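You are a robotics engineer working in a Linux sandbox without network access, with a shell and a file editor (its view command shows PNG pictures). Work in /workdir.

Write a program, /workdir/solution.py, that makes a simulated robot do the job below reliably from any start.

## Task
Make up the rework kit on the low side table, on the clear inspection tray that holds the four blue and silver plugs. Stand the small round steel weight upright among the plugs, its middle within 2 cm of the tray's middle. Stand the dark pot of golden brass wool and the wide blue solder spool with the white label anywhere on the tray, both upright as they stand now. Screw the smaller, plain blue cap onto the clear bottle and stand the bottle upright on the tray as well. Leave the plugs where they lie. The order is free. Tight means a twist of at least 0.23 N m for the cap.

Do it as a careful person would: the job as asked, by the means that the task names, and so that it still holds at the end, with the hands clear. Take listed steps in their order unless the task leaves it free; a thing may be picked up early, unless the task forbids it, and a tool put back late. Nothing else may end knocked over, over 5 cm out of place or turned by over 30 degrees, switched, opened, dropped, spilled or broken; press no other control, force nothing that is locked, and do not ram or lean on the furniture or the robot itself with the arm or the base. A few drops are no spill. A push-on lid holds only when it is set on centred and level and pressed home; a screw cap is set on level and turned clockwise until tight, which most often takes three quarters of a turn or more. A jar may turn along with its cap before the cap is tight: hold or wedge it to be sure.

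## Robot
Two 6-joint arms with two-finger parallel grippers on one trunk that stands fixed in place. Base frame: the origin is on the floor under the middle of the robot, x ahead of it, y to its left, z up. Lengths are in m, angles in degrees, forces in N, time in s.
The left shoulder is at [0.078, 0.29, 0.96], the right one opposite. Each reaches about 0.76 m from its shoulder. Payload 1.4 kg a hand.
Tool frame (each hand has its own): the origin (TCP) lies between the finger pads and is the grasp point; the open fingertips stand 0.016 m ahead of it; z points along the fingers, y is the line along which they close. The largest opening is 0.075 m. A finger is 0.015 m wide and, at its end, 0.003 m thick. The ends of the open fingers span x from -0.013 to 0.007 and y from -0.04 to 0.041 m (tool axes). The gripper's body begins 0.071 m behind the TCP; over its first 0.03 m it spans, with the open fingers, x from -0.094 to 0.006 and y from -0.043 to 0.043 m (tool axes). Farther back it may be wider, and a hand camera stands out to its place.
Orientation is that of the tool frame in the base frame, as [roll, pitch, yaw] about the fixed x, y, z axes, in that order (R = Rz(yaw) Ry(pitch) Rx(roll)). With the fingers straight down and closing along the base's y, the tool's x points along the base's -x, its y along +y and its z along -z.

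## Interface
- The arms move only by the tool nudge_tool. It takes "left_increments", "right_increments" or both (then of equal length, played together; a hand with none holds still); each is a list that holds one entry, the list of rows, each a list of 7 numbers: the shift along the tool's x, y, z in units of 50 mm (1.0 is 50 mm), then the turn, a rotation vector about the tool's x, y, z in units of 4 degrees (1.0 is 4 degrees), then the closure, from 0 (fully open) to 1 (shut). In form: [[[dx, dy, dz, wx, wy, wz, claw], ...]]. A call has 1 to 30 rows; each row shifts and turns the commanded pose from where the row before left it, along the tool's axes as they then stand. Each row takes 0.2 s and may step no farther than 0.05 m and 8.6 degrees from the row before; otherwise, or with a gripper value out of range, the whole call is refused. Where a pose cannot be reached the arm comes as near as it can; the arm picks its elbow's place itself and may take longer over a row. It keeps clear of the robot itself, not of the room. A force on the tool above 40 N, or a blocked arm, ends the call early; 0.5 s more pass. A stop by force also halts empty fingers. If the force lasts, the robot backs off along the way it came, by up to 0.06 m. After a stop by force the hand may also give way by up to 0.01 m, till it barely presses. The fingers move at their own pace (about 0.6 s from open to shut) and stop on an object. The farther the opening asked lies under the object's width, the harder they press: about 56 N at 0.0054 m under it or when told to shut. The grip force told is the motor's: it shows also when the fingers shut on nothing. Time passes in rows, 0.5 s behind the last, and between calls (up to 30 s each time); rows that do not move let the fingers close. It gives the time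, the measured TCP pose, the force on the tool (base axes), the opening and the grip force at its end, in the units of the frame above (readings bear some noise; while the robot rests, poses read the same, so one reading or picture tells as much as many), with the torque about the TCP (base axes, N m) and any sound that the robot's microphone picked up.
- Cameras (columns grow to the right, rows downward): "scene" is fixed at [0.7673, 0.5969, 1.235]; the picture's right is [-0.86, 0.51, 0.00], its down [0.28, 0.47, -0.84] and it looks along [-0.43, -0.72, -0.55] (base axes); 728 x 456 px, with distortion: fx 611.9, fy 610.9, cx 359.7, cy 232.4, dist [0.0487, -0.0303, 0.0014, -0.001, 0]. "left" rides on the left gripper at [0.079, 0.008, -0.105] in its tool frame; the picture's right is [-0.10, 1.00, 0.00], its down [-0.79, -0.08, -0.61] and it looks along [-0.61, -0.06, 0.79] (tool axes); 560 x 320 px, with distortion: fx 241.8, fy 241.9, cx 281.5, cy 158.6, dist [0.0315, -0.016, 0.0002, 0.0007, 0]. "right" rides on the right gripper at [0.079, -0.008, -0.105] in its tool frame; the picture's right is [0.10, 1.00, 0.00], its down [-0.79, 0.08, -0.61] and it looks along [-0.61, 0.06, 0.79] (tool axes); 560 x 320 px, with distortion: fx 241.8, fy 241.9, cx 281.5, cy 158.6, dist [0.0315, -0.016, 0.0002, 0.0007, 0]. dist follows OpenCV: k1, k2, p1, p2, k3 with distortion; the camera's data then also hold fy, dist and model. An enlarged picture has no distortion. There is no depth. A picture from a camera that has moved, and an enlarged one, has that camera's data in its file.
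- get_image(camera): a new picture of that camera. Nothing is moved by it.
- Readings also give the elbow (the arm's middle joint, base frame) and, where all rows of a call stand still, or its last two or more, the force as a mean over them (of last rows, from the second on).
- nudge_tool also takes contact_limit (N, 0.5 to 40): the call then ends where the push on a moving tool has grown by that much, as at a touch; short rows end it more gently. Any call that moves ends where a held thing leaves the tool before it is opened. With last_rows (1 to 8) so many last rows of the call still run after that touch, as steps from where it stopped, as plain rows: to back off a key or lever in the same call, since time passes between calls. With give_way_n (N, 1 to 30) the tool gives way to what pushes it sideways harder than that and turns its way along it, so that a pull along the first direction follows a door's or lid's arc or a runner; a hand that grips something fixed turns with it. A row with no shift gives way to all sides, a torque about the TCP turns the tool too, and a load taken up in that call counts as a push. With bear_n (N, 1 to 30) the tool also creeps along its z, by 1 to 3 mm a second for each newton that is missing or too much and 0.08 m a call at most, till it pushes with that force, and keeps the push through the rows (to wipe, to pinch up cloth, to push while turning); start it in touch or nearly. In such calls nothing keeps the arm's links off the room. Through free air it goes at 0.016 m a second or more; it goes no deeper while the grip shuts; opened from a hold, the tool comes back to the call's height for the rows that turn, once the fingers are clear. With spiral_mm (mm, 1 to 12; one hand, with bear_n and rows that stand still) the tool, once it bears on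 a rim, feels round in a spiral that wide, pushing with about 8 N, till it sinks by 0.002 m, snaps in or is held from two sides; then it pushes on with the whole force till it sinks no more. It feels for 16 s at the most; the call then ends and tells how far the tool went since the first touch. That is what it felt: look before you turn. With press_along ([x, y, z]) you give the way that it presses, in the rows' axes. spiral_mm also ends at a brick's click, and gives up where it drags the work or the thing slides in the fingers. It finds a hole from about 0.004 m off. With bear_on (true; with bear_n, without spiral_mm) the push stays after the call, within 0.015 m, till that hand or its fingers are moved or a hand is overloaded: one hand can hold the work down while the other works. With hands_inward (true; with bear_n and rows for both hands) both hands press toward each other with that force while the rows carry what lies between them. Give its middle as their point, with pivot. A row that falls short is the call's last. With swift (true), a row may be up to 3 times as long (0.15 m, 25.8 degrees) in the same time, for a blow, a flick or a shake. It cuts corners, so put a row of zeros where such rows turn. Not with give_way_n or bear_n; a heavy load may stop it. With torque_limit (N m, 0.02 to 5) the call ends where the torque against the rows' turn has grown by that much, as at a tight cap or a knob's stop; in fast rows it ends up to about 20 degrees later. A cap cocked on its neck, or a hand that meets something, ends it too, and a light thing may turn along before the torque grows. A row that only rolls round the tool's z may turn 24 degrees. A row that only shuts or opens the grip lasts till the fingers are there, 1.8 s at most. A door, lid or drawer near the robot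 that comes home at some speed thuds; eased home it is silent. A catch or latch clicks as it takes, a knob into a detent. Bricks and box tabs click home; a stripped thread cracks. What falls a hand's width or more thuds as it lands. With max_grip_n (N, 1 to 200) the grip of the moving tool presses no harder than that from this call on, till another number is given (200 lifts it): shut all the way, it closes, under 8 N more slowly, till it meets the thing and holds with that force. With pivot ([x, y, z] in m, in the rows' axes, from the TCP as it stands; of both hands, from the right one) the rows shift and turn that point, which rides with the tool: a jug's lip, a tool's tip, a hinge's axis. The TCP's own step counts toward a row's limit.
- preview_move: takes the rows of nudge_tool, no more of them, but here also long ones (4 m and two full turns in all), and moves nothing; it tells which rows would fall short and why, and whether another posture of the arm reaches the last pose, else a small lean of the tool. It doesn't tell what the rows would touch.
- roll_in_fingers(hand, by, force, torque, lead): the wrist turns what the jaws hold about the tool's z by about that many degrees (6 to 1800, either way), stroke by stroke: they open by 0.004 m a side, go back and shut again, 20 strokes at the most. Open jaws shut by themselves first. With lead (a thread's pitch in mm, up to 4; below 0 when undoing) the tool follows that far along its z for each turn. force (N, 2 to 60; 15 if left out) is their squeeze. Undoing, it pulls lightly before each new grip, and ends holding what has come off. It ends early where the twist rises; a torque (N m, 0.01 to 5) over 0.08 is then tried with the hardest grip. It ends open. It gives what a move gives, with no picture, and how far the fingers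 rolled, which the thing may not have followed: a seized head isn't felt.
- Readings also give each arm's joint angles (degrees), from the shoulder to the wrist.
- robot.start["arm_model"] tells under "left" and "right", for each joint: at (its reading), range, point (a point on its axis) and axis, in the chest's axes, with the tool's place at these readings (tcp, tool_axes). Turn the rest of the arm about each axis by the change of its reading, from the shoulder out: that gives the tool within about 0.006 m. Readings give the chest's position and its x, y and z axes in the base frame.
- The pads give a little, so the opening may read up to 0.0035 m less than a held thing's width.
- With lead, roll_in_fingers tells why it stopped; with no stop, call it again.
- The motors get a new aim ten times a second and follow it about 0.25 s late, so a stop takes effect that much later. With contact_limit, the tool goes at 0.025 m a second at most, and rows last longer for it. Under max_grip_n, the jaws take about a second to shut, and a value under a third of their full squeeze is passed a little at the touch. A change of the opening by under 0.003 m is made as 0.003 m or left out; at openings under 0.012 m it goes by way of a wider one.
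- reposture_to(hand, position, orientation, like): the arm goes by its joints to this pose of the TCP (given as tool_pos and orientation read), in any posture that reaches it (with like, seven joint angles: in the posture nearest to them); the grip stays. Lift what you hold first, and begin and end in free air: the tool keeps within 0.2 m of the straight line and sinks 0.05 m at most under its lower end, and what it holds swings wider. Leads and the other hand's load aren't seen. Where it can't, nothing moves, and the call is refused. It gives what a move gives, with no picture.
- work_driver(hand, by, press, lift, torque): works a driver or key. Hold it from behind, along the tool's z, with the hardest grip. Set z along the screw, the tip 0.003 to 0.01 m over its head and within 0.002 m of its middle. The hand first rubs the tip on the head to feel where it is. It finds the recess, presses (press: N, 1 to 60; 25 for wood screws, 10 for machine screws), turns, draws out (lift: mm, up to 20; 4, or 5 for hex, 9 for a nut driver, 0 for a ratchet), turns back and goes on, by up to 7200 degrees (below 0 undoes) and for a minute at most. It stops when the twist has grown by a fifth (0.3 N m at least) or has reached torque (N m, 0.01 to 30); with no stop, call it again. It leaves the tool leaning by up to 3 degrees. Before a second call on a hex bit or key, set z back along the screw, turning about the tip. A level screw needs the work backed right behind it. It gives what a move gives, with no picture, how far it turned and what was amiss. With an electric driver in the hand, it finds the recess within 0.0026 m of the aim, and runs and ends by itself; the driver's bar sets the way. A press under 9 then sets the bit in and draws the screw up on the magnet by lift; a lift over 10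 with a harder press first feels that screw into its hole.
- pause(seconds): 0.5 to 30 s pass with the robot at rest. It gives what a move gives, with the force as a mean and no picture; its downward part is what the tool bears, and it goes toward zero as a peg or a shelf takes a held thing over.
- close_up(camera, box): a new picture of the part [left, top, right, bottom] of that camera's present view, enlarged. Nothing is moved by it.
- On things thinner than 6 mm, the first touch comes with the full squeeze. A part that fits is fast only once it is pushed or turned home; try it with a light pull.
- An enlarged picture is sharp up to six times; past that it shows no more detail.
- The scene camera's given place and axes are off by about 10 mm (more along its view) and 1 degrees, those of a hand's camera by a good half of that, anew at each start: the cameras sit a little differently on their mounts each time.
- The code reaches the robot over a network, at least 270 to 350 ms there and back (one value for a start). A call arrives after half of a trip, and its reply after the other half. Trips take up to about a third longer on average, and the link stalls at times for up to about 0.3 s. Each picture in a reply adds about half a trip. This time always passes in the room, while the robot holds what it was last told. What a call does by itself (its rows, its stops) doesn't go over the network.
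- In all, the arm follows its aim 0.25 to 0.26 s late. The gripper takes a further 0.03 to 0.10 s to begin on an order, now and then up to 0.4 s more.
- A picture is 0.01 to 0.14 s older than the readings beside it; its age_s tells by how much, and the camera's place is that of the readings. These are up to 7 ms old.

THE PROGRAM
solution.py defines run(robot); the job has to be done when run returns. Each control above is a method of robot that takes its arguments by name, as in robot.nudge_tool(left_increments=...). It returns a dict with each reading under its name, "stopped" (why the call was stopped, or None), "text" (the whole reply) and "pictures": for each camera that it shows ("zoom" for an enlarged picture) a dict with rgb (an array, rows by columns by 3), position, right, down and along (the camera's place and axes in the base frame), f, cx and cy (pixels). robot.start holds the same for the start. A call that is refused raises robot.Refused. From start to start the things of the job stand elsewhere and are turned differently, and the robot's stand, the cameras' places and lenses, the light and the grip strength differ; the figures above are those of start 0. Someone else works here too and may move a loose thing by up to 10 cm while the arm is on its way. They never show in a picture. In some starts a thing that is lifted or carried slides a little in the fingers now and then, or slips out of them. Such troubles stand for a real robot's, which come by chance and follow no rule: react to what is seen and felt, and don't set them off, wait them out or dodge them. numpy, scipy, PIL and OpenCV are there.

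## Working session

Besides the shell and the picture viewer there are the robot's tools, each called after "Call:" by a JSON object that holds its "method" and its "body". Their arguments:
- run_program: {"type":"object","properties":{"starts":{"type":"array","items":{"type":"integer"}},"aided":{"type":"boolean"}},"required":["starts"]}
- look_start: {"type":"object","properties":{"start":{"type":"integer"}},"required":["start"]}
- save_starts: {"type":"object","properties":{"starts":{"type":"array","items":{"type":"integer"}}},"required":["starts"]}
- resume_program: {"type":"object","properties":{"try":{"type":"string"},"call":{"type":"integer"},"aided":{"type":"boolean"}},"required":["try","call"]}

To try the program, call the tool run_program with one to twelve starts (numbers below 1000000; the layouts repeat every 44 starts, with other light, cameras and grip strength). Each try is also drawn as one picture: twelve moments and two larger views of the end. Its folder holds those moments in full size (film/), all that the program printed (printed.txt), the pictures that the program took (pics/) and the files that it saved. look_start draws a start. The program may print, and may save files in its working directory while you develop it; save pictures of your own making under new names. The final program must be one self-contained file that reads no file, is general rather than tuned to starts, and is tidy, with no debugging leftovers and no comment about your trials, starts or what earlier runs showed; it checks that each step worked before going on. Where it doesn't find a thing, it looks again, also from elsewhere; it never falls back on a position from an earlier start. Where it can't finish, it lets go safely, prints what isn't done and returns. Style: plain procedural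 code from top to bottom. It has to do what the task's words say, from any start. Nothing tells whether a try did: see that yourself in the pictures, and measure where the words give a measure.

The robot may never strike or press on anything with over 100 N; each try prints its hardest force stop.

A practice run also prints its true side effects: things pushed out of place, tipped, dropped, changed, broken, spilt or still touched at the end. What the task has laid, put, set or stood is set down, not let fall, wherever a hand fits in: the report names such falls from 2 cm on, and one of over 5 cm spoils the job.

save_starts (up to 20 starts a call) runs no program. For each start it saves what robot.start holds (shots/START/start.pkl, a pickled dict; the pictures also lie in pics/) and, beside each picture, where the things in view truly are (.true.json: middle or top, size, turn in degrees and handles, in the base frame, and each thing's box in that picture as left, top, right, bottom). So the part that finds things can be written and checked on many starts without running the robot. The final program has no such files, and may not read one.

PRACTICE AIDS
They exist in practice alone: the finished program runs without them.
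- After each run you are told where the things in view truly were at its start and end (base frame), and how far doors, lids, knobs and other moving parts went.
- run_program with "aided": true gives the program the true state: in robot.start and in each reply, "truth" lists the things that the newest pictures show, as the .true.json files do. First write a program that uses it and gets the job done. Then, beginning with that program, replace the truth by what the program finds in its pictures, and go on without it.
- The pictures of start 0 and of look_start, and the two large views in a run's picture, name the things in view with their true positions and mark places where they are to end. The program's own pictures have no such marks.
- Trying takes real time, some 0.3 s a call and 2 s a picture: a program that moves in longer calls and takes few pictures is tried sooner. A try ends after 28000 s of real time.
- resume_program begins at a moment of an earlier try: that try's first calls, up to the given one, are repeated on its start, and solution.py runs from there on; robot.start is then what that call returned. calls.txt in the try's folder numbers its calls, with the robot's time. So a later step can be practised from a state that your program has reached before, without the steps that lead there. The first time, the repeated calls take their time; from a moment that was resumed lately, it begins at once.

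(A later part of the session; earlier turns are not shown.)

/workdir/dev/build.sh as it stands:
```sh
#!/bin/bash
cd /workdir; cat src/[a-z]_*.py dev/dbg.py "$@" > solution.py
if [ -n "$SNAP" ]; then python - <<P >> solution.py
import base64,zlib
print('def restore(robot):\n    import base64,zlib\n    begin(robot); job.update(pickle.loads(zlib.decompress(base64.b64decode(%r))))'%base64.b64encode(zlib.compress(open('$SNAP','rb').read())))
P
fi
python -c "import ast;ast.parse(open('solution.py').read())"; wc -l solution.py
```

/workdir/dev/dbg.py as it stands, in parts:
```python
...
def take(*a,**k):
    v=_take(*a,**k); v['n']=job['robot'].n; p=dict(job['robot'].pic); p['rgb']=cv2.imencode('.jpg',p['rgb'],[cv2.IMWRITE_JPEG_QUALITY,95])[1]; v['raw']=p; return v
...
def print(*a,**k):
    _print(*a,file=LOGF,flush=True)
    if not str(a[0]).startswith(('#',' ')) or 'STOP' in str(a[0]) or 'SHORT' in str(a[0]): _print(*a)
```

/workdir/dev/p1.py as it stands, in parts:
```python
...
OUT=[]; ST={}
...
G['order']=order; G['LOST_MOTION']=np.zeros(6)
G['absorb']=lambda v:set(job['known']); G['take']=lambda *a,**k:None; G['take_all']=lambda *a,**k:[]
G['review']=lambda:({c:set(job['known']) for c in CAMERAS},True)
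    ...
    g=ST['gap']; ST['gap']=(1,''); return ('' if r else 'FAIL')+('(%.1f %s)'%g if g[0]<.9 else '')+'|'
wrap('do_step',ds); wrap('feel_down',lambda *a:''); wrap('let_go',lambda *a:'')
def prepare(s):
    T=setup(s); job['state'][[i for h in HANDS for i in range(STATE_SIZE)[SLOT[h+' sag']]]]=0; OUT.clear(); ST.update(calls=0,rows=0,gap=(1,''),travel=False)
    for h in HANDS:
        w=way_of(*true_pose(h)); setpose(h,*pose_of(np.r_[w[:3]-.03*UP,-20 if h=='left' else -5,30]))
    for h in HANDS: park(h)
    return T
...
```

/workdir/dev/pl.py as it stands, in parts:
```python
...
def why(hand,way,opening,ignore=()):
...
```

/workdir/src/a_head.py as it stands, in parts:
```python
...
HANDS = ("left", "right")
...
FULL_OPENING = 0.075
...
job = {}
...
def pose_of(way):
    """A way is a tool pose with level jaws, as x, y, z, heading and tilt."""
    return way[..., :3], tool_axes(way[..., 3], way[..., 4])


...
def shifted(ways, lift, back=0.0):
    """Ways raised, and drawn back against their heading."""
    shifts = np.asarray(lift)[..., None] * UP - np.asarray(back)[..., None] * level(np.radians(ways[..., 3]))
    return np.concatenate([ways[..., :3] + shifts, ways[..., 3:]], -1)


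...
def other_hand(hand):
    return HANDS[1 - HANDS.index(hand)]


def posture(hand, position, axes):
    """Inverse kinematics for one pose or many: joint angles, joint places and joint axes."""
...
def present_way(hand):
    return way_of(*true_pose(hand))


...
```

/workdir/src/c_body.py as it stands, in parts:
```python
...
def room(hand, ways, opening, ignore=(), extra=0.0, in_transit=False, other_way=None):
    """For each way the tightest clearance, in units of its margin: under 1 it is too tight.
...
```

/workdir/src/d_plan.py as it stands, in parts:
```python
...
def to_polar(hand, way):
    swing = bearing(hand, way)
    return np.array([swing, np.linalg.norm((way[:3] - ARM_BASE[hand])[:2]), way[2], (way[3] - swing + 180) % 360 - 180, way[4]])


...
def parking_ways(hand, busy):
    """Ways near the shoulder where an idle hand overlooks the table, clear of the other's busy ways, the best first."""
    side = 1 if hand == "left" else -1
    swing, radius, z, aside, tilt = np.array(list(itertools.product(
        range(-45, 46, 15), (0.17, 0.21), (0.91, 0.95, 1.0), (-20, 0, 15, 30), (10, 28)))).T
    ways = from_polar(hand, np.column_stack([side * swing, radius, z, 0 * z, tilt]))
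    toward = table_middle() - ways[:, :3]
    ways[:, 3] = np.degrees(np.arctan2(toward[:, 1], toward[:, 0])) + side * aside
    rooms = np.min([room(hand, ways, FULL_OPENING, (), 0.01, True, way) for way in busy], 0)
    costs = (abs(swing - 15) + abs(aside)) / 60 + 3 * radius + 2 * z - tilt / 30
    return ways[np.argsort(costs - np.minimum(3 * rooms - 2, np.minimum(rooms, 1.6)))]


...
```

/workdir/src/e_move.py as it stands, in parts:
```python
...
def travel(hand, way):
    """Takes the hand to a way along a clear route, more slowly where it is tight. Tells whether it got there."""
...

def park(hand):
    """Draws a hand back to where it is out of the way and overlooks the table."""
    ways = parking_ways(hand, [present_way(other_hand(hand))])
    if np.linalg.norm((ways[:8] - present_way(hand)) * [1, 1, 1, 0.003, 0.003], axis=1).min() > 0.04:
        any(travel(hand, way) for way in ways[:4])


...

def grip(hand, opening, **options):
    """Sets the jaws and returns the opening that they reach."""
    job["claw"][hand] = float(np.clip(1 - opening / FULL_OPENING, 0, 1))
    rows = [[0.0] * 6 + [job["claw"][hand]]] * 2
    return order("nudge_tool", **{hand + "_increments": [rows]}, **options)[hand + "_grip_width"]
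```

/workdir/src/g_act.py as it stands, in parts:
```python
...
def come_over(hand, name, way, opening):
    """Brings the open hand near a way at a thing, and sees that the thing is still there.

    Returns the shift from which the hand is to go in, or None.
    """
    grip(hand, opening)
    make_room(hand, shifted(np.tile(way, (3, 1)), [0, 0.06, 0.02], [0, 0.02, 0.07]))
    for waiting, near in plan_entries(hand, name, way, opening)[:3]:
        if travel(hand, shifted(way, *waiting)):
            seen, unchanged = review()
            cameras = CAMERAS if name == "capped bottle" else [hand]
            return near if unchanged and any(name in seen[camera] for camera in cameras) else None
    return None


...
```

```bash
cd /workdir && python - <<'E'
def sub(f,a,b,n=1):
    s=open('src/'+f).read(); assert s.count(a)>=1,(f,a); assert n!=1 or s.count(a)==1,(f,a,s.count(a)); open('src/'+f,'w').write(s.replace(a,b))
s=open('src/e_move.py').read()
a=s.index('def park('); b=s.index('def grip(')
s=s[:a]+'''def park(hand, busy=()):
    """Draws a hand back to where it overlooks the table, clear of the other hand and of the ways that it will take."""
    ways = parking_ways(hand, [present_way(other_hand(hand)), *busy])
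    if len(busy) or np.linalg.norm((ways[:8] - present_way(hand)) * [1, 1, 1, 0.003, 0.003], axis=1).min() > 0.04:
        any(travel(hand, way) for way in ways[:4])


def make_room(hand, way):
    """Has the other hand, if it is idle, keep clear of this one at a way, over it and behind it."""
    idle, busy = other_hand(hand), shifted(np.tile(way, (3, 1)), [0, 0.06, 0.02], [0, 0.02, 0.07])
    rooms = [room(idle, present_way(idle)[None], FULL_OPENING, (), 0.01, True, way) for way in busy]
    if job["claw"][idle] < 1 and min(rooms) < 1.3:
        park(idle, busy)


'''+s[b:]
open('src/e_move.py','w').write(s)
sub('g_act.py','make_room(hand, shifted(np.tile(way, (3, 1)), [0, 0.06, 0.02], [0, 0.02, 0.07]))','make_room(hand, way)',2)
E
cd dev; export OMP_NUM_THREADS=1 OPENBLAS_NUM_THREADS=1
sed -i "s/^G\['absorb'\]=lambda v:set(job\['known'\])/G['absorb']=lambda v:None/" p1.py
sed -i "s/^wrap('do_step',ds)/wrap('park',lambda r,h,busy=():'MR' if len(busy) else ''); wrap('do_step',ds)/" p1.py
(timeout 500 python p1.py x 4 15 16 30 0 1 2 > /tmp/p0.txt 2>&1 &) ; timeout 500 python p1.py x 17 24 37 38 39 41 20 21; cat /tmp/p0.txt
```

```text
17 we:l56 MR MR | po:l56 MR MR | sp:l46 MR MR (0.8 m13/s-36)| [-inf:22] bo:l30 MR MR | ca:l0 MR MR lean2 | Hl h76/76 90..50 t0 | CB:l51 MR MR |  144/870 44s
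24 we:l56 lean-3 | po:l51 | sp:r56 (0.9 m13/s-35)| ca:r51 | Hr h80/85 40..0 t15 | CB:r56 |  113/803 27s
37 we:r51 | po:r51 | sp:l51 | ca:r0 | Hr h76/76 -80..-110 t0 | CB:l61 |  119/963 26s
38 we:r56 | po:l40 | sp:r46 (0.6 m13/s-36)| ca:l51 | Hr h76/76 -80..-110 t0 | CB:l80 |  117/863 29s
39 we:r56 | po:l51 | sp:r56 | [-1.7:32] bo:r40 | ca:l51 | Hr h72/67 -70..-110 t0 (0.7 m13/s-37)| CB:l80 |  133/876 46s
41 we:r56 lean6 | po:r56 | sp:l40 | ca:l51 | Hr h79/85 80..40 t15 | CB:l80 |  118/838 25s
20 we:l56 | po:l51 | sp:r56 | [-inf:56] bo:r0 (0.8 m13/s-65)| ca:r0 | Hr h76/76 -40..-80 t0 | CB:l80 |  132/865 55s
21 we:r56 | po:r56 | sp:r56 | ca:l51 | Hr h80/85 70..40 t15 | CB:l80 |  116/862 26s
4 NR(r) NR(r) NR(r) NR(r) we:r56 lean6 | NR(r) po:r56 NR(r) NR(r) | NR(r) NR(r) NR(r) NR(r) sp:l51 NR(r) NR(r) NR(r) NR(r) MR side NR(r) NR(r) NR(r) NR(r) MR | NR(r) NR(r) NR(r) NR(r) ca:r0 | NR(r) NR(r) Hr h80/85 10..-30 t0 | CB:l80 lean2 |  123/1030 122s
15 we:r51 (0.7 m18/s-65)| po:r56 | sp:r40 (0.7 m18/s-65)| ca:r0 | Hr h80/85 -40..-100 t0 | CB:l80 |  118/878 33s
16 we:r56 | po:l40 | sp:r56 | [-inf:20] bo:r61 | ca:r51 | Hr h68/56 -50..-110 t0 | CB:l72 |  132/876 37s
30 we:r56 (0.7 m18/s-65)| po:l46 | sp:r46 (0.8 m13/s-36)| ca:r0 | Hr h80/85 0..-60 t0 | CB:l80 |  117/832 29s
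0 we:l40 | po:l51 | sp:l40 | ca:r0 | Hr h72/67 -80..-110 t0 | CB:l40 |  115/769 33s
```

```bash
cd /workdir/dev; export OMP_NUM_THREADS=1 OPENBLAS_NUM_THREADS=1; cat /tmp/p0.txt | tail -2; cat > p8.py <<'E'
from p1 import *
for s in map(int,sys.argv[1:]):
    prepare(s); print(s,OUT,'reel',job['machine'][2][0], 'knob', job['machine'][0][0]-job['machine'][0][1][:,0]*.5)
    for h in HANDS:
        print(h,'now',present_way(h),why(h,present_way(h),.075))
        W=parking_ways(h,[present_way(other_hand(h))])
        for w in W[:6]: print('  ',w,to_polar(h,w),room(h,w[None],.075,(),.01,True),why(h,w,.075),posture(h,*pose_of(w))[0].round())
E
python p8.py 4 17
```

```text
30 we:r56 (0.7 m18/s-65)| po:l46 | sp:r46 (0.8 m13/s-36)| ca:r0 | Hr h80/85 0..-60 t0 | CB:l80 |  117/832 29s
0 we:l40 | po:l51 | sp:l40 | ca:r0 | Hr h72/67 -80..-110 t0 | CB:l40 |  115/769 33s
4 ['NR(r)', 'NR(r)', 'NR(r)', 'NR(r)'] reel [0.75 0.18 1.18] knob [ 0.62 -0.25  0.37]
left now [  0.22   0.34   0.91 -44.85  28.  ] 3.3:J3
   [  0.22   0.34   0.91 -44.85  28.  ] [ 15.     0.17   0.91 -59.85  28.  ] [1.99] 3.3:J3 [ 28. -29. 142.  58.  27.  71.]
   [  0.22   0.34   0.95 -44.85  28.  ] [ 15.     0.17   0.95 -59.85  28.  ] [1.99] 3.4:J4 [ 28. -29. 133.  67.  27.  71.]
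   [  0.26   0.35   0.91 -49.09  28.  ] [ 15.     0.21   0.91 -64.09  28.  ] [2.5] 4.0:J3 [ 26. -17. 135.  54.  27.  73.]
   [  0.22   0.34   1.   -44.85  28.  ] [ 15.     0.17   1.   -59.85  28.  ] [1.61] 1.6:J4 [ 28. -28. 121.  78.  27.  71.]
   [  0.26   0.35   0.95 -49.09  28.  ] [ 15.     0.21   0.95 -64.09  28.  ] [2.5] 4.0:J4 [ 26. -19. 127.  64.  27.  73.]
   [  0.21   0.39   0.91 -46.71  28.  ] [ 30.     0.17   0.91 -76.71  28.  ] [2.09] 3.3:o1/s-89 [ 44. -23. 138.  64.  28.  90.]
right now [ 0.26 -0.08  0.98 -5.   30.  ] 5.0:J4
   [ 0.18 -0.42  0.91 47.29 28.  ] [-45.     0.17   0.91  92.29  28.  ] [1.53] 1.5:J6 [ -58.  -17.  135.   70.  -27. -107.]
   [ 0.18 -0.42  0.91 32.29 28.  ] [-45.     0.17   0.91  77.29  28.  ] [1.76] 2.3:o38/s-65 [-59. -22. 138.  65. -28. -91.]
   [ 0.18 -0.42  0.95 32.29 28.  ] [-45.     0.17   0.95  77.29  28.  ] [1.76] 2.3:J4 [-59. -24. 130.  74. -28. -91.]
   [ 0.18 -0.42  0.95 47.29 28.  ] [-45.     0.17   0.95  92.29  28.  ] [1.35] 1.3:J4 [ -58.  -19.  127.   80.  -27. -107.]
   [ 0.18 -0.42  0.91 17.29 28.  ] [-45.     0.17   0.91  62.29  28.  ] [1.99] 2.7:o38/s-65 [-58. -28. 141.  59. -27. -74.]
   [ 0.18 -0.42  0.95 17.29 28.  ] [-45.     0.17   0.95  62.29  28.  ] [1.99] 2.7:o38/s-65 [-58. -29. 133.  68. -27. -74.]
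17 [] reel [0.7  0.23 1.18] knob [ 0.57 -0.2   0.37]
left now [  0.22   0.34   0.91 -47.75  28.  ] 3.4:J3
   [  0.22   0.34   0.91 -47.75  28.  ] [ 15.     0.17   0.91 -62.75  28.  ] [1.98] 3.4:J3 [ 28. -28. 141.  59.  27.  74.]
   [  0.22   0.34   0.95 -47.75  28.  ] [ 15.     0.17   0.95 -62.75  28.  ] [1.98] 3.2:J4 [ 28. -28. 132.  69.  27.  74.]
   [  0.26   0.35   0.91 -52.43  28.  ] [ 15.     0.21   0.91 -67.43  28.  ] [2.5] 4.1:J3 [ 26. -16. 134.  56.  27.  77.]
   [  0.26   0.35   0.95 -52.43  28.  ] [ 15.     0.21   0.95 -67.43  28.  ] [2.5] 3.8:J4 [ 26. -18. 126.  65.  27.  77.]
   [  0.22   0.34   0.91 -32.75  28.  ] [ 15.     0.17   0.91 -47.75  28.  ] [1.96] 3.1:J3 [ 27. -33. 144.  54.  24.  56.]
   [  0.21   0.39   0.91 -49.49  28.  ] [ 30.     0.17   0.91 -79.49  28.  ] [2.14] 3.2:o1/s-89 [ 44. -22. 138.  65.  28.  93.]
right now [ 0.21 -0.15  0.91 11.64 28.  ] 1.7:o38/s-66
   [ 0.21 -0.15  0.91 11.64 28.  ] [ 45.     0.21   0.91 -33.36  28.  ] [1.16] 1.7:o38/s-66 [ 52. -26. 142.  43.  18.  37.]
   [ 0.21 -0.15  0.95 11.64 28.  ] [ 45.     0.21   0.95 -33.36  28.  ] [1.16] 1.7:o38/s-66 [ 52. -27. 133.  52.  18.  37.]
   [ 0.21 -0.15  1.   11.64 28.  ] [ 45.     0.21   1.   -33.36  28.  ] [1.16] 1.7:o38/s-66 [ 52. -27. 121.  63.  18.  37.]
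   [ 0.21 -0.15  0.91 26.64 10.  ] [ 45.     0.21   0.91 -18.36  10.  ] [1.32] 1.9:o38/s-68 [ 44. -12. 130.  52.   3.  17.]
   [ 0.21 -0.15  0.95 26.64 10.  ] [ 45.     0.21   0.95 -18.36  10.  ] [1.32] 1.9:o38/s-68 [ 44. -13. 122.  62.   3.  17.]
   [ 0.21 -0.15  1.   26.64 10.  ] [ 45.     0.21   1.   -18.36  10.  ] [1.32] 1.9:o38/s-68 [ 44. -13. 111.  73.   3.  17.]
```

```bash
cd /workdir && python - <<'E'
def sub(f,a,b,n=1):
    s=open('src/'+f).read(); assert s.count(a)>=1,(f,a); assert n!=1 or s.count(a)==1,(f,a,s.count(a)); open('src/'+f,'w').write(s.replace(a,b))
sub('d_plan.py','range(-45, 46, 15), (0.17','range(-45, 31, 15), (0.17')
sub('d_plan.py','''    return ways[np.argsort(costs - np.minimum(3 * rooms - 2, np.minimum(rooms, 1.6)))]
''','''    ranks = np.argsort(costs - np.minimum(3 * rooms - 2, np.minimum(rooms, 1.6)))
    return ways[ranks[np.sort(np.unique(swing[ranks], return_index=True)[1])]]
''')
sub('e_move.py','''    if len(busy) or np.linalg.norm((ways[:8] - present_way(hand)) * [1, 1, 1, 0.003, 0.003], axis=1).min() > 0.04:
        any(travel(hand, way) for way in ways[:4])
''','''    for way in ways:
        if np.linalg.norm((way - present_way(hand)) * [1, 1, 1, 0.002, 0.002]) < 0.04 or travel(hand, way):
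            return
''')
sub('e_move.py','''    ways = parking_ways(hand, [present_way(other_hand(hand)), *busy])
    for way in ways:''','''    for way in parking_ways(hand, [present_way(other_hand(hand)), *busy]):''')
sub('e_move.py','''    rooms = [room(idle, present_way(idle)[None], FULL_OPENING, (), 0.01, True, way) for way in busy]
    if job["claw"][idle] < 1 and min(rooms) < 1.3:
''','''    here = present_way(idle)[None]
    rooms = [room(idle, here, FULL_OPENING, (), 0.01, True, way) for way in busy]
    if job["claw"][idle] < 1 and min(rooms) < min(room(idle, here, FULL_OPENING, (), 0.01), 1.3):
''')
E
cd dev; export OMP_NUM_THREADS=1 OPENBLAS_NUM_THREADS=1
(python p1.py 0 > /tmp/p0.txt 2>&1 &) ; (python p1.py 1 > /tmp/p1.txt 2>&1 &); sleep 575; cat /tmp/p0.txt /tmp/p1.txt
```

```text
0 we:l40 | po:l51 | sp:l40 | ca:r0 | Hr h72/67 -80..-110 t0 | CB:l40 |  115/769 34s
2 we:r51 | po:l30 | sp:l56 | ca:r0 | Hr h76/75 -50..-90 t0 | CB:l56 |  116/793 25s
4 we:r56 lean6 | po:r56 | sp:l51 | ca:r0 | MR Hr h80/85 10..-30 t0 | CB:l80 lean2 |  116/798 25s
6 we:l51 | po:l30 | sp:l51 | ca:r51 | Hr h79/85 -50..-110 t0 | CB:l80 |  117/861 28s
8 we:l46 | po:l40 | sp:l51 | ca:r0 | Hr h72/67 -80..-110 t0 | CB:l66 |  114/760 28s
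10 we:l56 | po:r51 | sp:l56 | ca:l51 | Hr h72/67 -80..-110 t0 | CB:l72 |  117/825 24s
12 we:l40 | po:r51 | sp:l40 | [-0.9:38] bo:r40 | ca:r51 | Hr h80/85 -10..-70 t0 | CB:l30 |  136/996 52s
14 we:r40 | po:l30 | sp:l51 | ca:r0 | Hr h76/76 -70..-110 t0 | CB:l46 |  117/794 26s
16 we:r56 | po:l40 | sp:r56 | [-inf:20] bo:r61 | ca:r51 | Hr h68/56 -50..-110 t0 | CB:l72 |  132/876 35s
18 we:r46 | po:l30 | sp:l30 | [-inf:21] bo:r40 | ca:r0 | Hr h76/75 -20..-60 t0 | CB:l15 |  135/961 47s
20 we:l56 | po:l51 | sp:r56 | [-inf:56] bo:r0 (0.8 m13/s-65)| ca:r0 | Hr h76/76 -40..-80 t0 | CB:l80 |  132/865 52s
22 we:r40 | po:l51 | sp:l46 | ca:r0 | Hr h76/76 -40..-100 t0 | CB:l30 |  115/774 31s
24 we:l56 lean-3 | po:l51 | sp:r56 (0.9 m13/s-35)| ca:r51 | Hr h80/85 40..0 t15 | CB:r56 |  113/803 28s
26 we:l40 | po:l51 | sp:l40 | ca:r0 | Hr h72/67 -80..-110 t0 | CB:l40 |  114/755 32s
28 we:l30 | po:l15 | sp:l40 | [0.4:28] bo:r30 | ca:r51 | Hr h76/76 -70..-110 t0 | CB:l72 |  130/867 51s
30 we:r56 (0.7 m18/s-65)| po:l46 | sp:r46 (0.8 m13/s-36)| ca:r0 | Hr h80/85 0..-60 t0 | CB:l80 |  117/832 28s
32 we:r56 | po:r51 | sp:r46 | ca:r0 | Hr h76/76 -40..-80 t0 | CB:l80 |  115/830 23s
1 we:r40 | po:r30 | sp:r46 | ca:r0 | Hr h76/75 -60..-100 t0 | CB:l51 |  119/814 28s
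3 we:l46 | po:l40 | sp:l40 | [-inf:53] bo:r40 | ca:r51 | Hl h76/76 70..40 t0 | CB:r61 |  138/1016 64s
5 we:l30 | po:r30 | sp:r40 | [-inf:21] bo:r51 | ca:r51 | Hr h76/76 -60..-100 t0 | CB:l72 |  131/911 45s
7 we:l40 | po:l30 | sp:l46 | [-inf:46] bo:r61 | ca:r51 | Hr h72/67 -60..-90 t0 | CB:l72 lean2 |  130/897 53s
9 we:r51 lean-3 | po:r56 | sp:l46 | ca:r0 | Hr h76/76 -70..-110 t0 | CB:l72 |  121/882 24s
11 we:r40 | po:r30 | sp:r46 | [0.1:39] bo:r30 | ca:r0 lean2 | Hr h80/85 -10..-70 t0 | CB:r15 |  135/979 57s
13 we:l51 | po:l30 | sp:l40 | ca:r51 | Hr h80/85 20..-20 t15 | CB:l80 lean2 |  115/834 24s
15 we:r51 (0.7 m18/s-65)| po:r56 | sp:r40 (0.7 m18/s-65)| ca:r0 | Hr h80/85 -40..-100 t0 | CB:l80 |  118/878 30s
17 we:l56 | po:l56 | sp:l46 (0.9 m13/s-36)| [-inf:22] bo:l30 | ca:l0 lean2 | Hl h76/76 90..50 t0 | CB:l51 |  131/850 42s
19 we:r56 | po:r56 | sp:l56 | ca:r0 | Hr h76/75 -40..-70 t0 | CB:l80 |  118/788 25s
21 we:r56 | po:r56 | sp:r56 | ca:l51 | Hr h80/85 70..40 t15 | CB:l80 |  116/862 26s
23 we:l46 | po:l30 | sp:l30 | ca:r51 | Hr h76/76 -80..-110 t0 | CB:l72 |  116/808 31s
25 we:r46 | po:r40 | sp:l30 | ca:r0 | Hr h76/76 -50..-90 t0 | CB:l51 |  120/936 30s
27 we:r51 | po:l40 | sp:l56 | ca:r0 | Hr h76/76 -50..-90 t0 | CB:l61 |  120/933 27s
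29 we:l46 | po:r15 | sp:l46 | ca:r0 | Hr h76/76 -50..-90 t0 | CB:l30 |  117/798 28s
31 we:r51 | po:l46 | sp:l51 | ca:r0 | Hr h76/76 -50..-90 t0 | CB:l66 |  116/814 24s
```

```bash
sleep 200; tail -n 5 /tmp/p0.txt; tail -n 6 /tmp/p1.txt; cd /workdir; dev/build.sh
```

```text
34 we:r51 | po:l30 | sp:l56 | ca:r0 | Hr h71/67 -70..-100 t0 | CB:l56 |  115/782 23s
36 we:l40 | po:l30 | sp:l40 | ca:l51 | Hr h80/85 70..30 t30 | CB:l46 |  109/728 25s
38 we:r56 | po:l40 | sp:r46 (0.6 m13/s-36)| ca:l51 | Hr h76/76 -80..-110 t0 | CB:l80 |  117/863 27s
40 we:l40 | po:l51 | sp:l51 | ca:r0 | Hr h72/67 -40..-70 t0 | CB:l40 |  112/740 30s
42 we:l51 | po:l46 | sp:r40 | ca:r0 | Hr h72/67 -80..-110 t0 | CB:l72 |  116/787 26s
33 we:l51 lean3 | po:l30 | sp:l56 lean3 | ca:r0 | Hr h76/75 -70..-100 t0 | CB:l80 |  119/819 22s
35 we:r40 | po:r40 | sp:r46 | [-inf:30] bo:r40 | ca:r0 | Hr h72/67 -40..-70 t0 | CB:r15 |  136/965 51s
37 we:r51 | po:r51 | sp:l51 | ca:r0 | Hr h76/76 -80..-110 t0 | CB:l61 |  119/963 25s
39 we:r56 | po:l51 | sp:r56 | [-1.7:32] bo:r40 | ca:l51 | Hr h72/67 -70..-110 t0 (0.7 m13/s-37)| CB:l80 |  134/906 42s
41 we:r56 lean6 | po:r56 | sp:l40 | ca:l51 | Hr h79/85 80..40 t15 | CB:l80 |  118/838 22s
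43 we:r46 | po:l30 | sp:l40 | ca:r0 | Hr h72/67 -80..-110 t0 | CB:l46 |  118/889 25s
2104 solution.py
```

Call:
{"method": "run_program", "body": {"starts": [4,15,17,24,37,38,39,41,20,21,3,7], "aided": true}}

```text
start 4: the program ran to its end; ended at 607 s after 275 calls; force stops 0; side effects: none; picture: runs/030_start4/film.png
truly, at the start (base frame, m): test weight middle [0.44, 0.131, 0.682], turned -13.0 degrees; parts tray middle [0.71, -0.002, 0.668], turned 90.0 degrees; brass wool pot middle [0.519, 0.144, 0.678], turned -174.0 degrees; solder spool middle [0.544, 0.054, 0.68], turned -146.0 degrees; brine bottle middle [0.428, -0.142, 0.728], turned -48.0 degrees; cap middle [0.45, -0.002, 0.673], turned 90.0 degrees
truly, at the end (base frame, m): test weight middle [0.701, -0.007, 0.692], turned -35.0 degrees; parts tray middle [0.71, -0.002, 0.668], turned 90.0 degrees; brass wool pot middle [0.662, -0.101, 0.682], turned 140.0 degrees; solder spool middle [0.659, 0.093, 0.684], turned -170.0 degrees; brine bottle middle [0.76, 0.089, 0.732], turned -48.0 degrees
#39 SHORT right row 1 (row 1: the arm is stretched; short by 0.0 m and 3.0 degrees)
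The kit is made up.

start 15: the program ran to its end; ended at 552 s after 274 calls; force stops 0; side effects: none; picture: runs/030_start15/film.png
truly, at the start (base frame, m): test weight middle [0.44, 0.031, 0.682], turned -96.0 degrees; parts tray middle [0.66, -0.116, 0.668], turned 90.0 degrees; brass wool pot middle [0.407, -0.041, 0.678], turned 52.0 degrees; solder spool middle [0.5, -0.141, 0.68], turned 180.0 degrees; brine bottle middle [0.393, -0.2, 0.728], turned -60.0 degrees; cap middle [0.4, -0.116, 0.673], turned 90.0 degrees; data plug middle [0.605, -0.156, 0.674], turned -180.0 degrees; data plug middle [0.605, -0.076, 0.674], turned -180.0 degrees; data plug middle [0.715, -0.156, 0.674], turned -180.0 degrees
truly, at the end (base frame, m): test weight middle [0.663, -0.117, 0.692], turned -160.0 degrees; parts tray middle [0.66, -0.116, 0.668], turned 90.0 degrees; brass wool pot middle [0.613, -0.215, 0.682], turned -5.0 degrees; solder spool middle [0.61, -0.016, 0.684], turned -93.0 degrees; brine bottle middle [0.713, -0.023, 0.732], turned -58.0 degrees; data plug middle [0.605, -0.156, 0.674], turned -180.0 degrees; data plug middle [0.605, -0.076, 0.674], turned -180.0 degrees
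truly, parts that move: inspection machine take-up spool turns from 0 (shut) to 360 (open) degrees: 0 at the start, 0 to 0 on the way, 0 at the end
The kit is made up.

start 17: the program ran to its end; ended at 878 s after 404 calls; force stops 0; side effects: none; picture: runs/030_start17/film.png
truly, at the start (base frame, m): test weight middle [0.434, 0.141, 0.682], turned 60.0 degrees; parts tray middle [0.66, 0.022, 0.668], turned 90.0 degrees; brass wool pot middle [0.49, 0.072, 0.678], turned 180.0 degrees; solder spool middle [0.494, -0.043, 0.68], turned 177.0 degrees; brine bottle middle [0.397, -0.123, 0.728], turned 22.0 degrees; cap middle [0.4, 0.022, 0.673], turned 90.0 degrees; data plug middle [0.605, -0.018, 0.674], turned 180.0 degrees; data plug middle [0.605, 0.062, 0.674], turned 180.0 degrees
truly, at the end (base frame, m): test weight middle [0.658, 0.022, 0.692], turned 50.0 degrees; parts tray middle [0.66, 0.022, 0.668], turned 90.0 degrees; brass wool pot middle [0.609, -0.079, 0.682], turned 175.0 degrees; solder spool middle [0.714, 0.12, 0.684], turned -166.0 degrees; brine bottle middle [0.615, 0.119, 0.732], turned 92.0 degrees
truly, parts that move: inspection machine take-up spool turns from 0 (shut) to 360 (open) degrees: 0 at the start, 0 to 0 on the way, 0 at the end
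The pot is no longer where it was.
#103 SHORT right row 8 (row 8: the arm would meet the other arm; short by 0.006 m and 0.0 degrees)
The pot is no longer where it was.
The pot is no longer where it was.
The pot has moved.
The kit is made up.

start 24: the program ran to its end; ended at 961 s after 408 calls; force stops 0; side effects: none; picture: runs/030_start24/film.png
truly, at the start (base frame, m): test weight middle [0.332, -0.103, 0.682], turned -77.0 degrees; parts tray middle [0.621, 0.03, 0.668], turned 135.0 degrees; brass wool pot middle [0.469, -0.049, 0.678], turned -135.0 degrees; solder spool middle [0.525, -0.101, 0.68], turned -135.0 degrees; brine bottle middle [0.51, -0.24, 0.728], turned 168.0 degrees; cap middle [0.437, -0.154, 0.673], turned 135.0 degrees; data plug middle [0.554, 0.019, 0.674], turned -135.0 degrees; inspection machine take-up spool middle [0.473, 0.233, 1.175], turned to 0.0 degrees (shut 0.0, open 360.0); data plug middle [0.631, 0.097, 0.674], turned -135.0 degrees; data plug middle [0.61, -0.037, 0.674], turned -135.0 degrees; data plug middle [0.688, 0.04, 0.674], turned -135.0 degrees
truly, at the end (base frame, m): test weight middle [0.624, 0.025, 0.692], turned -39.0 degrees; parts tray middle [0.621, 0.03, 0.668], turned 135.0 degrees; brass wool pot middle [0.585, 0.143, 0.682], turned -111.0 degrees; solder spool middle [0.656, -0.075, 0.684], turned -112.0 degrees; brine bottle middle [0.519, 0.07, 0.732], turned 171.0 degrees; inspection machine take-up spool middle [0.473, 0.233, 1.175], turned to 0.0 degrees (shut 0.0, open 360.0); cap middle [0.519, 0.07, 0.792], turned 57.0 degrees
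truly, parts that move: inspection machine take-up spool turns from 0 (shut) to 360 (open) degrees: 0 at the start, 0 to 0 on the way, 0 at the end
rees)
#355 SHORT left  row 15 (row 15: the arm would meet the other arm; short by 0.007 m and 1.0 degrees)
#356 SHORT left  row 2 (row 2: the arm would meet the other arm; short by 0.004 m and 3.0 degrees)
#358 SHORT left  row 1 (row 1: the arm would meet the other arm; short by 0.009 m and 5.0 degrees)
#359 SHORT left  row 1 (row 1: the arm would meet the other arm; short by 0.01 m and 5.0 degrees)
#360 SHORT left  row 1 (row 1: the arm would meet the other arm; short by 0.008 m and 5.0 degrees)
#361 SHORT left  row 1 (row 1: the arm would meet the other arm; short by 0.009 m and 5.0 degrees)
#363 SHORT left  row 1 (row 1: the arm would meet the other arm; short by 0.01 m and 5.0 degrees)
#365 SHORT left  row 1 (row 1: the arm would meet the other arm; short by 0.009 m and 5.0 degrees)
#366 SHORT left  row 1 (row 1: the arm would meet the other arm; short by 0.008 m and 5.0 degrees)
#367 SHORT left  row 1 (row 1: the arm would meet the other arm; short by 0.006 m and 5.0 degrees)
#368 SHORT left  row 1 (row 1: the arm would meet the other arm; short by 0.009 m and 5.0 degrees)
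#369 SHORT left  row 1 (row 1: the arm would meet the other arm; short by 0.009 m and 5.0 degrees)
#370 SHORT left  row 1 (row 1: the arm would meet the other arm; short by 0.01 m and 5.0 degrees)
#371 SHORT left  row 1 (row 1: the arm would meet the other arm; short by 0.008 m and 5.0 degrees)
#372 SHORT left  row 1 (row 1: the arm would meet the other arm; short by 0.009 m and 5.0 degrees)
#373 SHORT left  row 1 (row 1: the arm would meet the other arm; short by 0.007 m and 5.0 degrees)
#374 SHORT left  row 1 (row 1: the arm would meet the other arm; short by 0.008 m and 5.0 degrees)
#375 SHORT left  row 1 (row 1: the arm would meet the other arm; short by 0.009 m and 5.0 degrees)
#376 SHORT left  row 1 (row 1: the arm would meet the other arm; short by 0.009 m and 5.0 degrees)
#377 SHORT right row 11 (row 11: the arm would meet the other arm; short by 0.006 m and 1.0 degrees)
#378 SHORT left  row 1 (row 1: the arm would meet the other arm; short by 0.008 m and 3.0 degrees)
#379 SHORT left  row 1 (row 1: the arm would meet the other arm; short by 0.01 m and 3.0 degrees)
#380 SHORT left  row 1 (row 1: the arm would meet the other arm; short by 0.007 m and 2.0 degrees)
#381 SHORT left  row 1 (row 1: the arm would meet the other arm; short by 0.008 m and 3.0 degrees)
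#382 SHORT left  row 1 (row 1: the arm would meet the other arm; short by 0.01 m and 3.0 degrees)
The kit is made up.

start 37: the program ran to its end; ended at 600 s after 279 calls; force stops 0; side effects: none; picture: runs/030_start37/film.png
truly, at the start (base frame, m): test weight middle [0.529, 0.052, 0.682], turned 56.0 degrees; parts tray middle [0.674, -0.015, 0.668], turned 91.0 degrees; brass wool pot middle [0.466, 0.172, 0.678], turned 178.0 degrees; solder spool middle [0.448, -0.044, 0.68], turned -176.0 degrees; brine bottle middle [0.349, -0.099, 0.728], turned 136.0 degrees; cap middle [0.359, 0.02, 0.673], turned 90.0 degrees; data plug middle [0.62, -0.056, 0.674], turned -179.0 degrees
truly, at the end (base frame, m): test weight middle [0.679, -0.02, 0.692], turned 64.0 degrees; parts tray middle [0.674, -0.015, 0.668], turned 91.0 degrees; brass wool pot middle [0.628, -0.114, 0.682], turned -161.0 degrees; solder spool middle [0.624, 0.083, 0.684], turned -153.0 degrees; brine bottle middle [0.725, 0.081, 0.732], turned 174.0 degrees
truly, parts that move: inspection machine take-up spool turns from 0 (shut) to 360 (open) degrees: 0 at the start, 0 to 0 on the way, 0 at the end
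The kit is made up.

start 38: the program ran to its end; ended at 744 s after 377 calls; force stops 0; side effects: none; picture: runs/030_start38/film.png
truly, at the start (base frame, m): test weight middle [0.426, 0.088, 0.682], turned 20.0 degrees; parts tray middle [0.66, -0.075, 0.668], turned 90.0 degrees; brass wool pot middle [0.499, 0.03, 0.678], turned 122.0 degrees; solder spool middle [0.481, -0.083, 0.68], turned 82.0 degrees; brine bottle middle [0.484, -0.207, 0.728], turned 132.0 degrees; cap middle [0.4, -0.075, 0.673], turned 90.0 degrees; data plug middle [0.605, -0.035, 0.674], turned 180.0 degrees; data plug middle [0.605, -0.115, 0.674], turned 180.0 degrees; inspection machine take-up spool middle [0.699, 0.13, 1.175], turned to 0.0 degrees (shut 0.0, open 360.0)
truly, at the end (base frame, m): test weight middle [0.657, -0.075, 0.692], turned -52.0 degrees; parts tray middle [0.66, -0.075, 0.668], turned 90.0 degrees; brass wool pot middle [0.613, 0.035, 0.682], turned 100.0 degrees; solder spool middle [0.595, -0.167, 0.684], turned 75.0 degrees; brine bottle middle [0.716, 0.019, 0.732], turned 120.0 degrees
truly, parts that move: inspection machine take-up spool turns from 0 (shut) to 360 (open) degrees: 0 at the start, 0 to 0 on the way, 0 at the end
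#37 SHORT right row 1 (row 1: the arm is stretched; short by 0.0 m and 3.0 degrees)
#38 SHORT right row 1 (row 1: the arm is stretched; short by 0.007 m and 0.0 degrees)
#58 STOP stopped in row 4 (left hand): the held thing left the tool; the commanded pose is now the measured one
The pot has slipped out of the left hand.
The kit is made up.

start 39: the program ran to its end; ended at 647 s after 333 calls; force stops 0; side effects: none; picture: runs/030_start39/film.png
truly, at the start (base frame, m): test weight middle [0.472, 0.131, 0.682], turned -155.0 degrees; parts tray middle [0.687, -0.03, 0.668], turned 90.0 degrees; brass wool pot middle [0.525, 0.041, 0.678], turned -1.0 degrees; solder spool middle [0.528, -0.093, 0.68], turned 88.0 degrees; brine bottle middle [0.51, -0.179, 0.728], turned 174.0 degrees; cap middle [0.427, -0.03, 0.673], turned 90.0 degrees; inspection machine take-up spool middle [0.649, 0.08, 1.175], turned to 0.0 degrees (shut 0.0, open 360.0); data plug middle [0.632, 0.01, 0.674], turned 180.0 degrees; data plug middle [0.632, -0.07, 0.674], turned 180.0 degrees
truly, at the end (base frame, m): test weight middle [0.692, -0.028, 0.692], turned 158.0 degrees; parts tray middle [0.687, -0.03, 0.668], turned 90.0 degrees; brass wool pot middle [0.637, 0.069, 0.682], turned -26.0 degrees; solder spool middle [0.635, -0.13, 0.684], turned 133.0 degrees; brine bottle middle [0.742, 0.063, 0.732], turned -131.0 degrees
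truly, parts that move: inspection machine take-up spool turns from 0 (shut) to 360 (open) degrees: 0 at the start, 0 to 0 on the way, 0 at the end
The spool has moved.
The spool has moved.
The kit is made up.

start 41: the program ran to its end; ended at 1022 s after 528 calls; force stops 0; side effects: none; picture: runs/030_start41/film.png
truly, at the start (base frame, m): test weight middle [0.51, 0.056, 0.682], turned 57.0 degrees; parts tray middle [0.658, -0.08, 0.668], turned 90.0 degrees; brass wool pot middle [0.395, 0.015, 0.678], turned -7.0 degrees; solder spool middle [0.5, -0.052, 0.68], turned -8.0 degrees; brine bottle middle [0.433, -0.222, 0.728], turned -124.0 degrees; cap middle [0.398, -0.08, 0.673], turned 90.0 degrees; inspection machine take-up spool middle [0.599, 0.03, 1.175], turned to 0.0 degrees (shut 0.0, open 360.0); data plug middle [0.603, -0.12, 0.674], turned -180.0 degrees; data plug middle [0.603, -0.04, 0.674], turned -180.0 degrees
truly, at the end (base frame, m): test weight middle [0.662, -0.081, 0.692], turned 99.0 degrees; parts tray middle [0.658, -0.08, 0.668], turned 90.0 degrees; brass wool pot middle [0.612, -0.18, 0.682], turned -82.0 degrees; solder spool middle [0.61, 0.016, 0.684], turned -18.0 degrees; brine bottle middle [0.71, 0.012, 0.732], turned -96.0 degrees
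truly, parts that move: inspection machine take-up spool turns from 0 (shut) to 360 (open) degrees: 0 at the start, 0 to 0 on the way, 0 at the end
The kit is made up.

start 20: the program ran to its end; ended at 625 s after 311 calls; force stops 0; side effects: none; picture: runs/030_start20/film.png
truly, at the start (base frame, m): test weight middle [0.489, -0.018, 0.682], turned 66.0 degrees; parts tray middle [0.69, 0.023, 0.668], turned 124.0 degrees; brass wool pot middle [0.419, -0.082, 0.678], turned 53.0 degrees; solder spool middle [0.54, -0.134, 0.68], turned -114.0 degrees; brine bottle middle [0.519, -0.313, 0.728], turned -132.0 degrees; cap middle [0.485, -0.202, 0.673], turned 135.0 degrees
truly, at the end (base frame, m): test weight middle [0.688, 0.022, 0.692], turned 78.0 degrees; parts tray middle [0.69, 0.023, 0.668], turned 124.0 degrees; brass wool pot middle [0.704, -0.088, 0.682], turned 15.0 degrees; solder spool middle [0.681, 0.133, 0.684], turned -95.0 degrees; brine bottle middle [0.594, 0.071, 0.732], turned -89.0 degrees
The kit is made up.

start 21: the program ran to its end; ended at 1232 s after 551 calls; force stops 0; side effects: none; picture: runs/030_start21/film.png
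truly, at the start (base frame, m): test weight middle [0.432, 0.133, 0.682], turned -39.0 degrees; parts tray middle [0.669, -0.059, 0.668], turned 87.0 degrees; brass wool pot middle [0.474, -0.05, 0.678], turned 81.0 degrees; solder spool middle [0.366, -0.109, 0.68], turned -88.0 degrees; brine bottle middle [0.497, -0.166, 0.728], turned -109.0 degrees; cap middle [0.388, -0.03, 0.673], turned 90.0 degrees; data plug middle [0.612, -0.096, 0.674], turned 177.0 degrees; data plug middle [0.616, -0.016, 0.674], turned 177.0 degrees
truly, at the end (base frame, m): test weight middle [0.676, -0.057, 0.692], turned -99.0 degrees; parts tray middle [0.669, -0.059, 0.668], turned 87.0 degrees; brass wool pot middle [0.632, -0.154, 0.682], turned 57.0 degrees; solder spool middle [0.626, 0.044, 0.684], turned -131.0 degrees; brine bottle middle [0.733, 0.037, 0.732], turned -30.0 degrees
truly, parts that move: inspection machine take-up spool turns from 0 (shut) to 360 (open) degrees: 0 at the start, 0 to 0 on the way, 0 at the end
The capped bottle is no longer where it was.
The weight is no longer where it was.
The weight is no longer where it was.
The weight is no longer where it was.
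The weight is no longer where it was.
The kit is made up.

start 3: the program ran to its end; ended at 722 s after 356 calls; force stops 0; side effects: none; picture: runs/030_start3/film.png
truly, at the start (base frame, m): test weight middle [0.382, -0.069, 0.682], turned -138.0 degrees; parts tray middle [0.529, 0.229, 0.668], turned 173.0 degrees; brass wool pot middle [0.465, 0.051, 0.678], turned -53.0 degrees; solder spool middle [0.618, 0.016, 0.68], turned -92.0 degrees; brine bottle middle [0.646, -0.11, 0.728], turned 2.0 degrees; inspection machine take-up spool middle [0.42, 0.349, 1.175], turned to 0.0 degrees (shut 0.0, open 360.0); data plug middle [0.483, 0.179, 0.674], turned -97.0 degrees; data plug middle [0.496, 0.288, 0.674], turned -97.0 degrees; cap middle [0.53, -0.065, 0.673], turned 180.0 degrees; data plug middle [0.563, 0.17, 0.674], turned -97.0 degrees; data plug middle [0.575, 0.279, 0.674], turned -97.0 degrees
truly, at the end (base frame, m): test weight middle [0.533, 0.229, 0.692], turned -44.0 degrees; parts tray middle [0.529, 0.229, 0.668], turned 173.0 degrees; brass wool pot middle [0.427, 0.189, 0.682], turned -54.0 degrees; solder spool middle [0.627, 0.165, 0.684], turned -55.0 degrees; brine bottle middle [0.442, 0.296, 0.732], turned 43.0 degrees; cap middle [0.442, 0.296, 0.792], turned -141.0 degrees; inspection machine take-up spool middle [0.42, 0.349, 1.175], turned to 0.0 degrees (shut 0.0, open 360.0); data plug middle [0.496, 0.288, 0.674], turned -97.0 degrees; data plug middle [0.483, 0.179, 0.674], turned -97.0 degrees
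truly, parts that move: inspection machine take-up spool turns from 0 (shut) to 360 (open) degrees: 0 at the start, 0 to 0 on the way, 0 at the end
The weight has moved.
#257 SHORT right row 5 (row 5: the arm would meet the other arm; short by 0.0 m and 4.0 degrees)
#258 SHORT right row 1 (row 1: the arm would meet the other arm; short by 0.0 m and 5.0 degrees)
#260 SHORT right row 1 (row 1: the arm would meet the other arm; short by 0.001 m and 5.0 degrees)
#264 SHORT right row 4 (row 4: the arm would meet the other arm; short by 0.001 m and 3.0 degrees)
#265 SHORT right row 1 (row 1: the arm would meet the other arm; short by 0.001 m and 5.0 degrees)
#267 SHORT right row 1 (row 1: the arm would meet the other arm; short by 0.001 m and 5.0 degrees)
#271 SHORT right row 5 (row 5: the arm would meet the other arm; short by 0.0 m and 4.0 degrees)
#272 SHORT right row 1 (row 1: the arm would meet the other arm; short by 0.0 m and 5.0 degrees)
#274 SHORT right row 1 (row 1: the arm would meet the other arm; short by 0.001 m and 5.0 degrees)
#278 SHORT right row 5 (row 5: the arm would meet the other arm; short by 0.0 m and 4.0 degrees)
#279 SHORT right row 1 (row 1: the arm would meet the other arm; short by 0.001 m and 6.0 degrees)
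#281 SHORT right row 1 (row 1: the arm would meet the other arm; short by 0.001 m and 5.0 degrees)
The kit is made up.

start 7: the program ran to its end; ended at 715 s after 345 calls; force stops 0; side effects: none; picture: runs/030_start7/film.png
truly, at the start (base frame, m): test weight middle [0.39, -0.006, 0.682], turned -170.0 degrees; parts tray middle [0.668, 0.124, 0.668], turned 129.0 degrees; brass wool pot middle [0.466, 0.043, 0.678], turned -70.0 degrees; solder spool middle [0.602, -0.065, 0.68], turned -33.0 degrees; brine bottle middle [0.65, -0.158, 0.728], turned 115.0 degrees; inspection machine take-up spool middle [0.544, 0.091, 1.175], turned to 0.0 degrees (shut 0.0, open 360.0); cap middle [0.486, -0.122, 0.673], turned 135.0 degrees
truly, at the end (base frame, m): test weight middle [0.664, 0.125, 0.692], turned -133.0 degrees; parts tray middle [0.668, 0.124, 0.668], turned 129.0 degrees; brass wool pot middle [0.647, 0.236, 0.682], turned -59.0 degrees; solder spool middle [0.569, 0.167, 0.684], turned -24.0 degrees; brine bottle middle [0.768, 0.07, 0.732], turned 127.0 degrees; inspection machine take-up spool middle [0.544, 0.091, 1.175], turned to 0.0 degrees (shut 0.0, open 360.0)
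truly, parts that move: inspection machine take-up spool turns from 0 (shut) to 360 (open) degrees: 0 at the start, 0 to 0 on the way, 0 at the end
The kit is made up.
```

```bash
cd /workdir; cat > dev/sum.py <<'E'
import sys,re,glob
for d in sorted(glob.glob('/workdir/runs/%s*'%sys.argv[1]),key=lambda s:int(s.split('start')[-1])):
    try: L=open(d+'/log.txt').read().split('\n')
    except: continue
    t=[l for l in L if ' turned ' in l and 'twist' in l]
    best=max(t,key=lambda l:float(l.split()[4])-float(l.split()[5])) if t else ''
    f=lambda k:sum(k in l and ('-> False' in l or '-> None' in l) for l in L)
    print(d.split('/')[-1],'|',best.strip(),'| fails: step',f('do_step'),'over',f('come_over'),'go_in',f('go_in'),'travel',f('travel'),'set',f('set_down'),'seat',f('seat_cap'),'tight',f('tighten'),'| touches',' '.join(l.split()[2] for l in L if ' touch ' in l),'| short',sum('SHORT' in l for l in L),'stop',sum('STOP' in l for l in L))
E
python dev/sum.py 030; grep -v "turned\|search\|find_lost" runs/030_start41/log.txt | cut -c1-150 | sed -n 1,400p | grep -n "do_step\|touch\|False\|None\|SHORT"
```

```text
030_start3 | #307   turned 541 twist 1.05 -0.83 False | fails: step 1 over 1 go_in 0 travel 0 set 0 seat 0 tight 0 | touches 0.4 -0.2 -0.2 -0.1 -15.2 4.8 | short 12 stop 0
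030_start4 | #226   turned 457 twist 0.69 -0.52 False | fails: step 0 over 0 go_in 0 travel 2 set 0 seat 0 tight 0 | touches -4.6 0.3 -0.5 -15.2 0.7 | short 1 stop 0
030_start7 | #301   turned 494 twist 0.86 -0.80 False | fails: step 1 over 0 go_in 0 travel 0 set 0 seat 0 tight 1 | touches -3.1 -2.4 0.8 2.7 -15.0 0.6 | short 0 stop 0
030_start15 | #222   turned 433 twist 0.74 -0.63 False | fails: step 0 over 0 go_in 0 travel 1 set 0 seat 0 tight 0 | touches -0.9 0.6 0.8 -16.4 -3.9 | short 0 stop 0
030_start17 | #358   turned 440 twist 0.63 -0.56 False | fails: step 0 over 0 go_in 0 travel 1 set 0 seat 0 tight 0 | touches -2.8 0.2 -0.8 -1.8 1.8 -15.8 4.0 | short 1 stop 0
030_start20 | #264   turned 431 twist 0.85 -0.70 False | fails: step 0 over 0 go_in 0 travel 0 set 0 seat 0 tight 0 | touches -2.0 -0.5 0.2 1.5 -16.4 -0.1 | short 0 stop 0
030_start21 | #385   turned 459 twist 0.88 -0.68 False | fails: step 5 over 2 go_in 0 travel 0 set 0 seat 0 tight 1 | touches -0.8 0.4 1.2 -16.8 -7.0 3.6 -15.8 -1.7 -0.0 | short 0 stop 0
030_start24 | #236   turned 431 twist 0.63 -0.42 False | fails: step 1 over 0 go_in 0 travel 52 set 1 seat 0 tight 0 | touches 0.1 2.9 0.7 -16.5 -0.2 0.4 | short 52 stop 0
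030_start37 | #230   turned 432 twist 0.92 -0.75 False | fails: step 1 over 0 go_in 1 travel 0 set 0 seat 0 tight 0 | touches -2.5 0.5 1.1 -17.4 -1.4 | short 0 stop 0
030_start38 | #236   turned 80 twist 0.65 -0.56 False | fails: step 4 over 0 go_in 0 travel 0 set 0 seat 0 tight 3 | touches 2.1 0.5 -4.6 -14.8 1.5 | short 2 stop 1
030_start39 | #285   turned 439 twist 1.05 -0.88 False | fails: step 1 over 1 go_in 0 travel 0 set 0 seat 0 tight 1 | touches -1.0 0.4 1.5 1.5 -16.3 4.0 | short 0 stop 0
030_start41 | #481   turned 546 twist 1.03 -0.81 False | fails: step 5 over 0 go_in 0 travel 0 set 0 seat 0 tight 5 | touches -2.3 1.1 -0.2 -15.1 -0.9 | short 0 stop 0
3:#0-9 survey() -> None 30s cap[ 3 -4  0] spo[ 3 -5  0] pot[ 4 -4  0] wei[ 4 -6  0] bot[ 2 -4  0] tra[ 1 -7  0]
4:#9-9 plan_carry(weight) -> right [513.  50. 682. -23.  56.] None 1s 
12:#41 touch -2.3 9.6 weight est [4.5 3.2 8.5] true [ 3. -1. 12.] F [-4.4, -2.0, 1.8]
14:#9-43 do_step(weight) -> True 6s 
17:#49-49 plan_carry(pot) -> right [399.  11. 682.  42.  56.] None 1s 
25:#76 touch 1.1 6.6 pot est [-46.2 -98.7   4.7] true [ -46.  -100.     4.5] F [2.3, 1.9, -0.3]
27:#49-78 do_step(pot) -> True 9s 
30:#83-83 plan_carry(spool) -> left [503. -56. 692. -39.  40.] None 1s 
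38:#107 touch -0.2 7.1 spool est [-45.3  96.9   3.8] true [-48.  97.   5.] F [-2.7, 0.4, 0.4]
40:#83-109 do_step(spool) -> True 6s 
43:#114-114 plan_carry(cap) -> left [402. -83. 681. -49.  51.] None 0s 
51:#143 touch -15.1 1.6 cap est [  3.3  -4.7 120.9] true [  0.   0. 121.] F [3.8, -4.1, 0.5]
53:#114-145 do_step(cap) -> True 6s 
65:#151-187 tighten() -> False 4s 
66:#151-187 do_step(cap) -> False 4s 
78:#193-234 tighten() -> False 4s 
79:#193-234 do_step(cap) -> False 4s 
91:#240-279 tighten() -> False 4s 
92:#240-279 do_step(cap) -> False 4s 
104:#285-329 tighten() -> False 4s 
105:#285-329 do_step(cap) -> False 5s 
117:#335-369 tighten() -> False 5s 
118:#335-369 do_step(cap) -> False 5s 
131:#375-487 do_step(cap) -> True 6s 
134:#493-493 plan_carry(capped bottle) -> left [ 450. -214.  794.  -53.   80.] None 0s 
142:#520 touch -0.9 8.5 capped bottle est [54.4 96.2  3.7] true [51. 93.  4.] F [2.0, -0.2, -1.2]
144:#493-522 do_step(capped bottle) -> True 5s 
```

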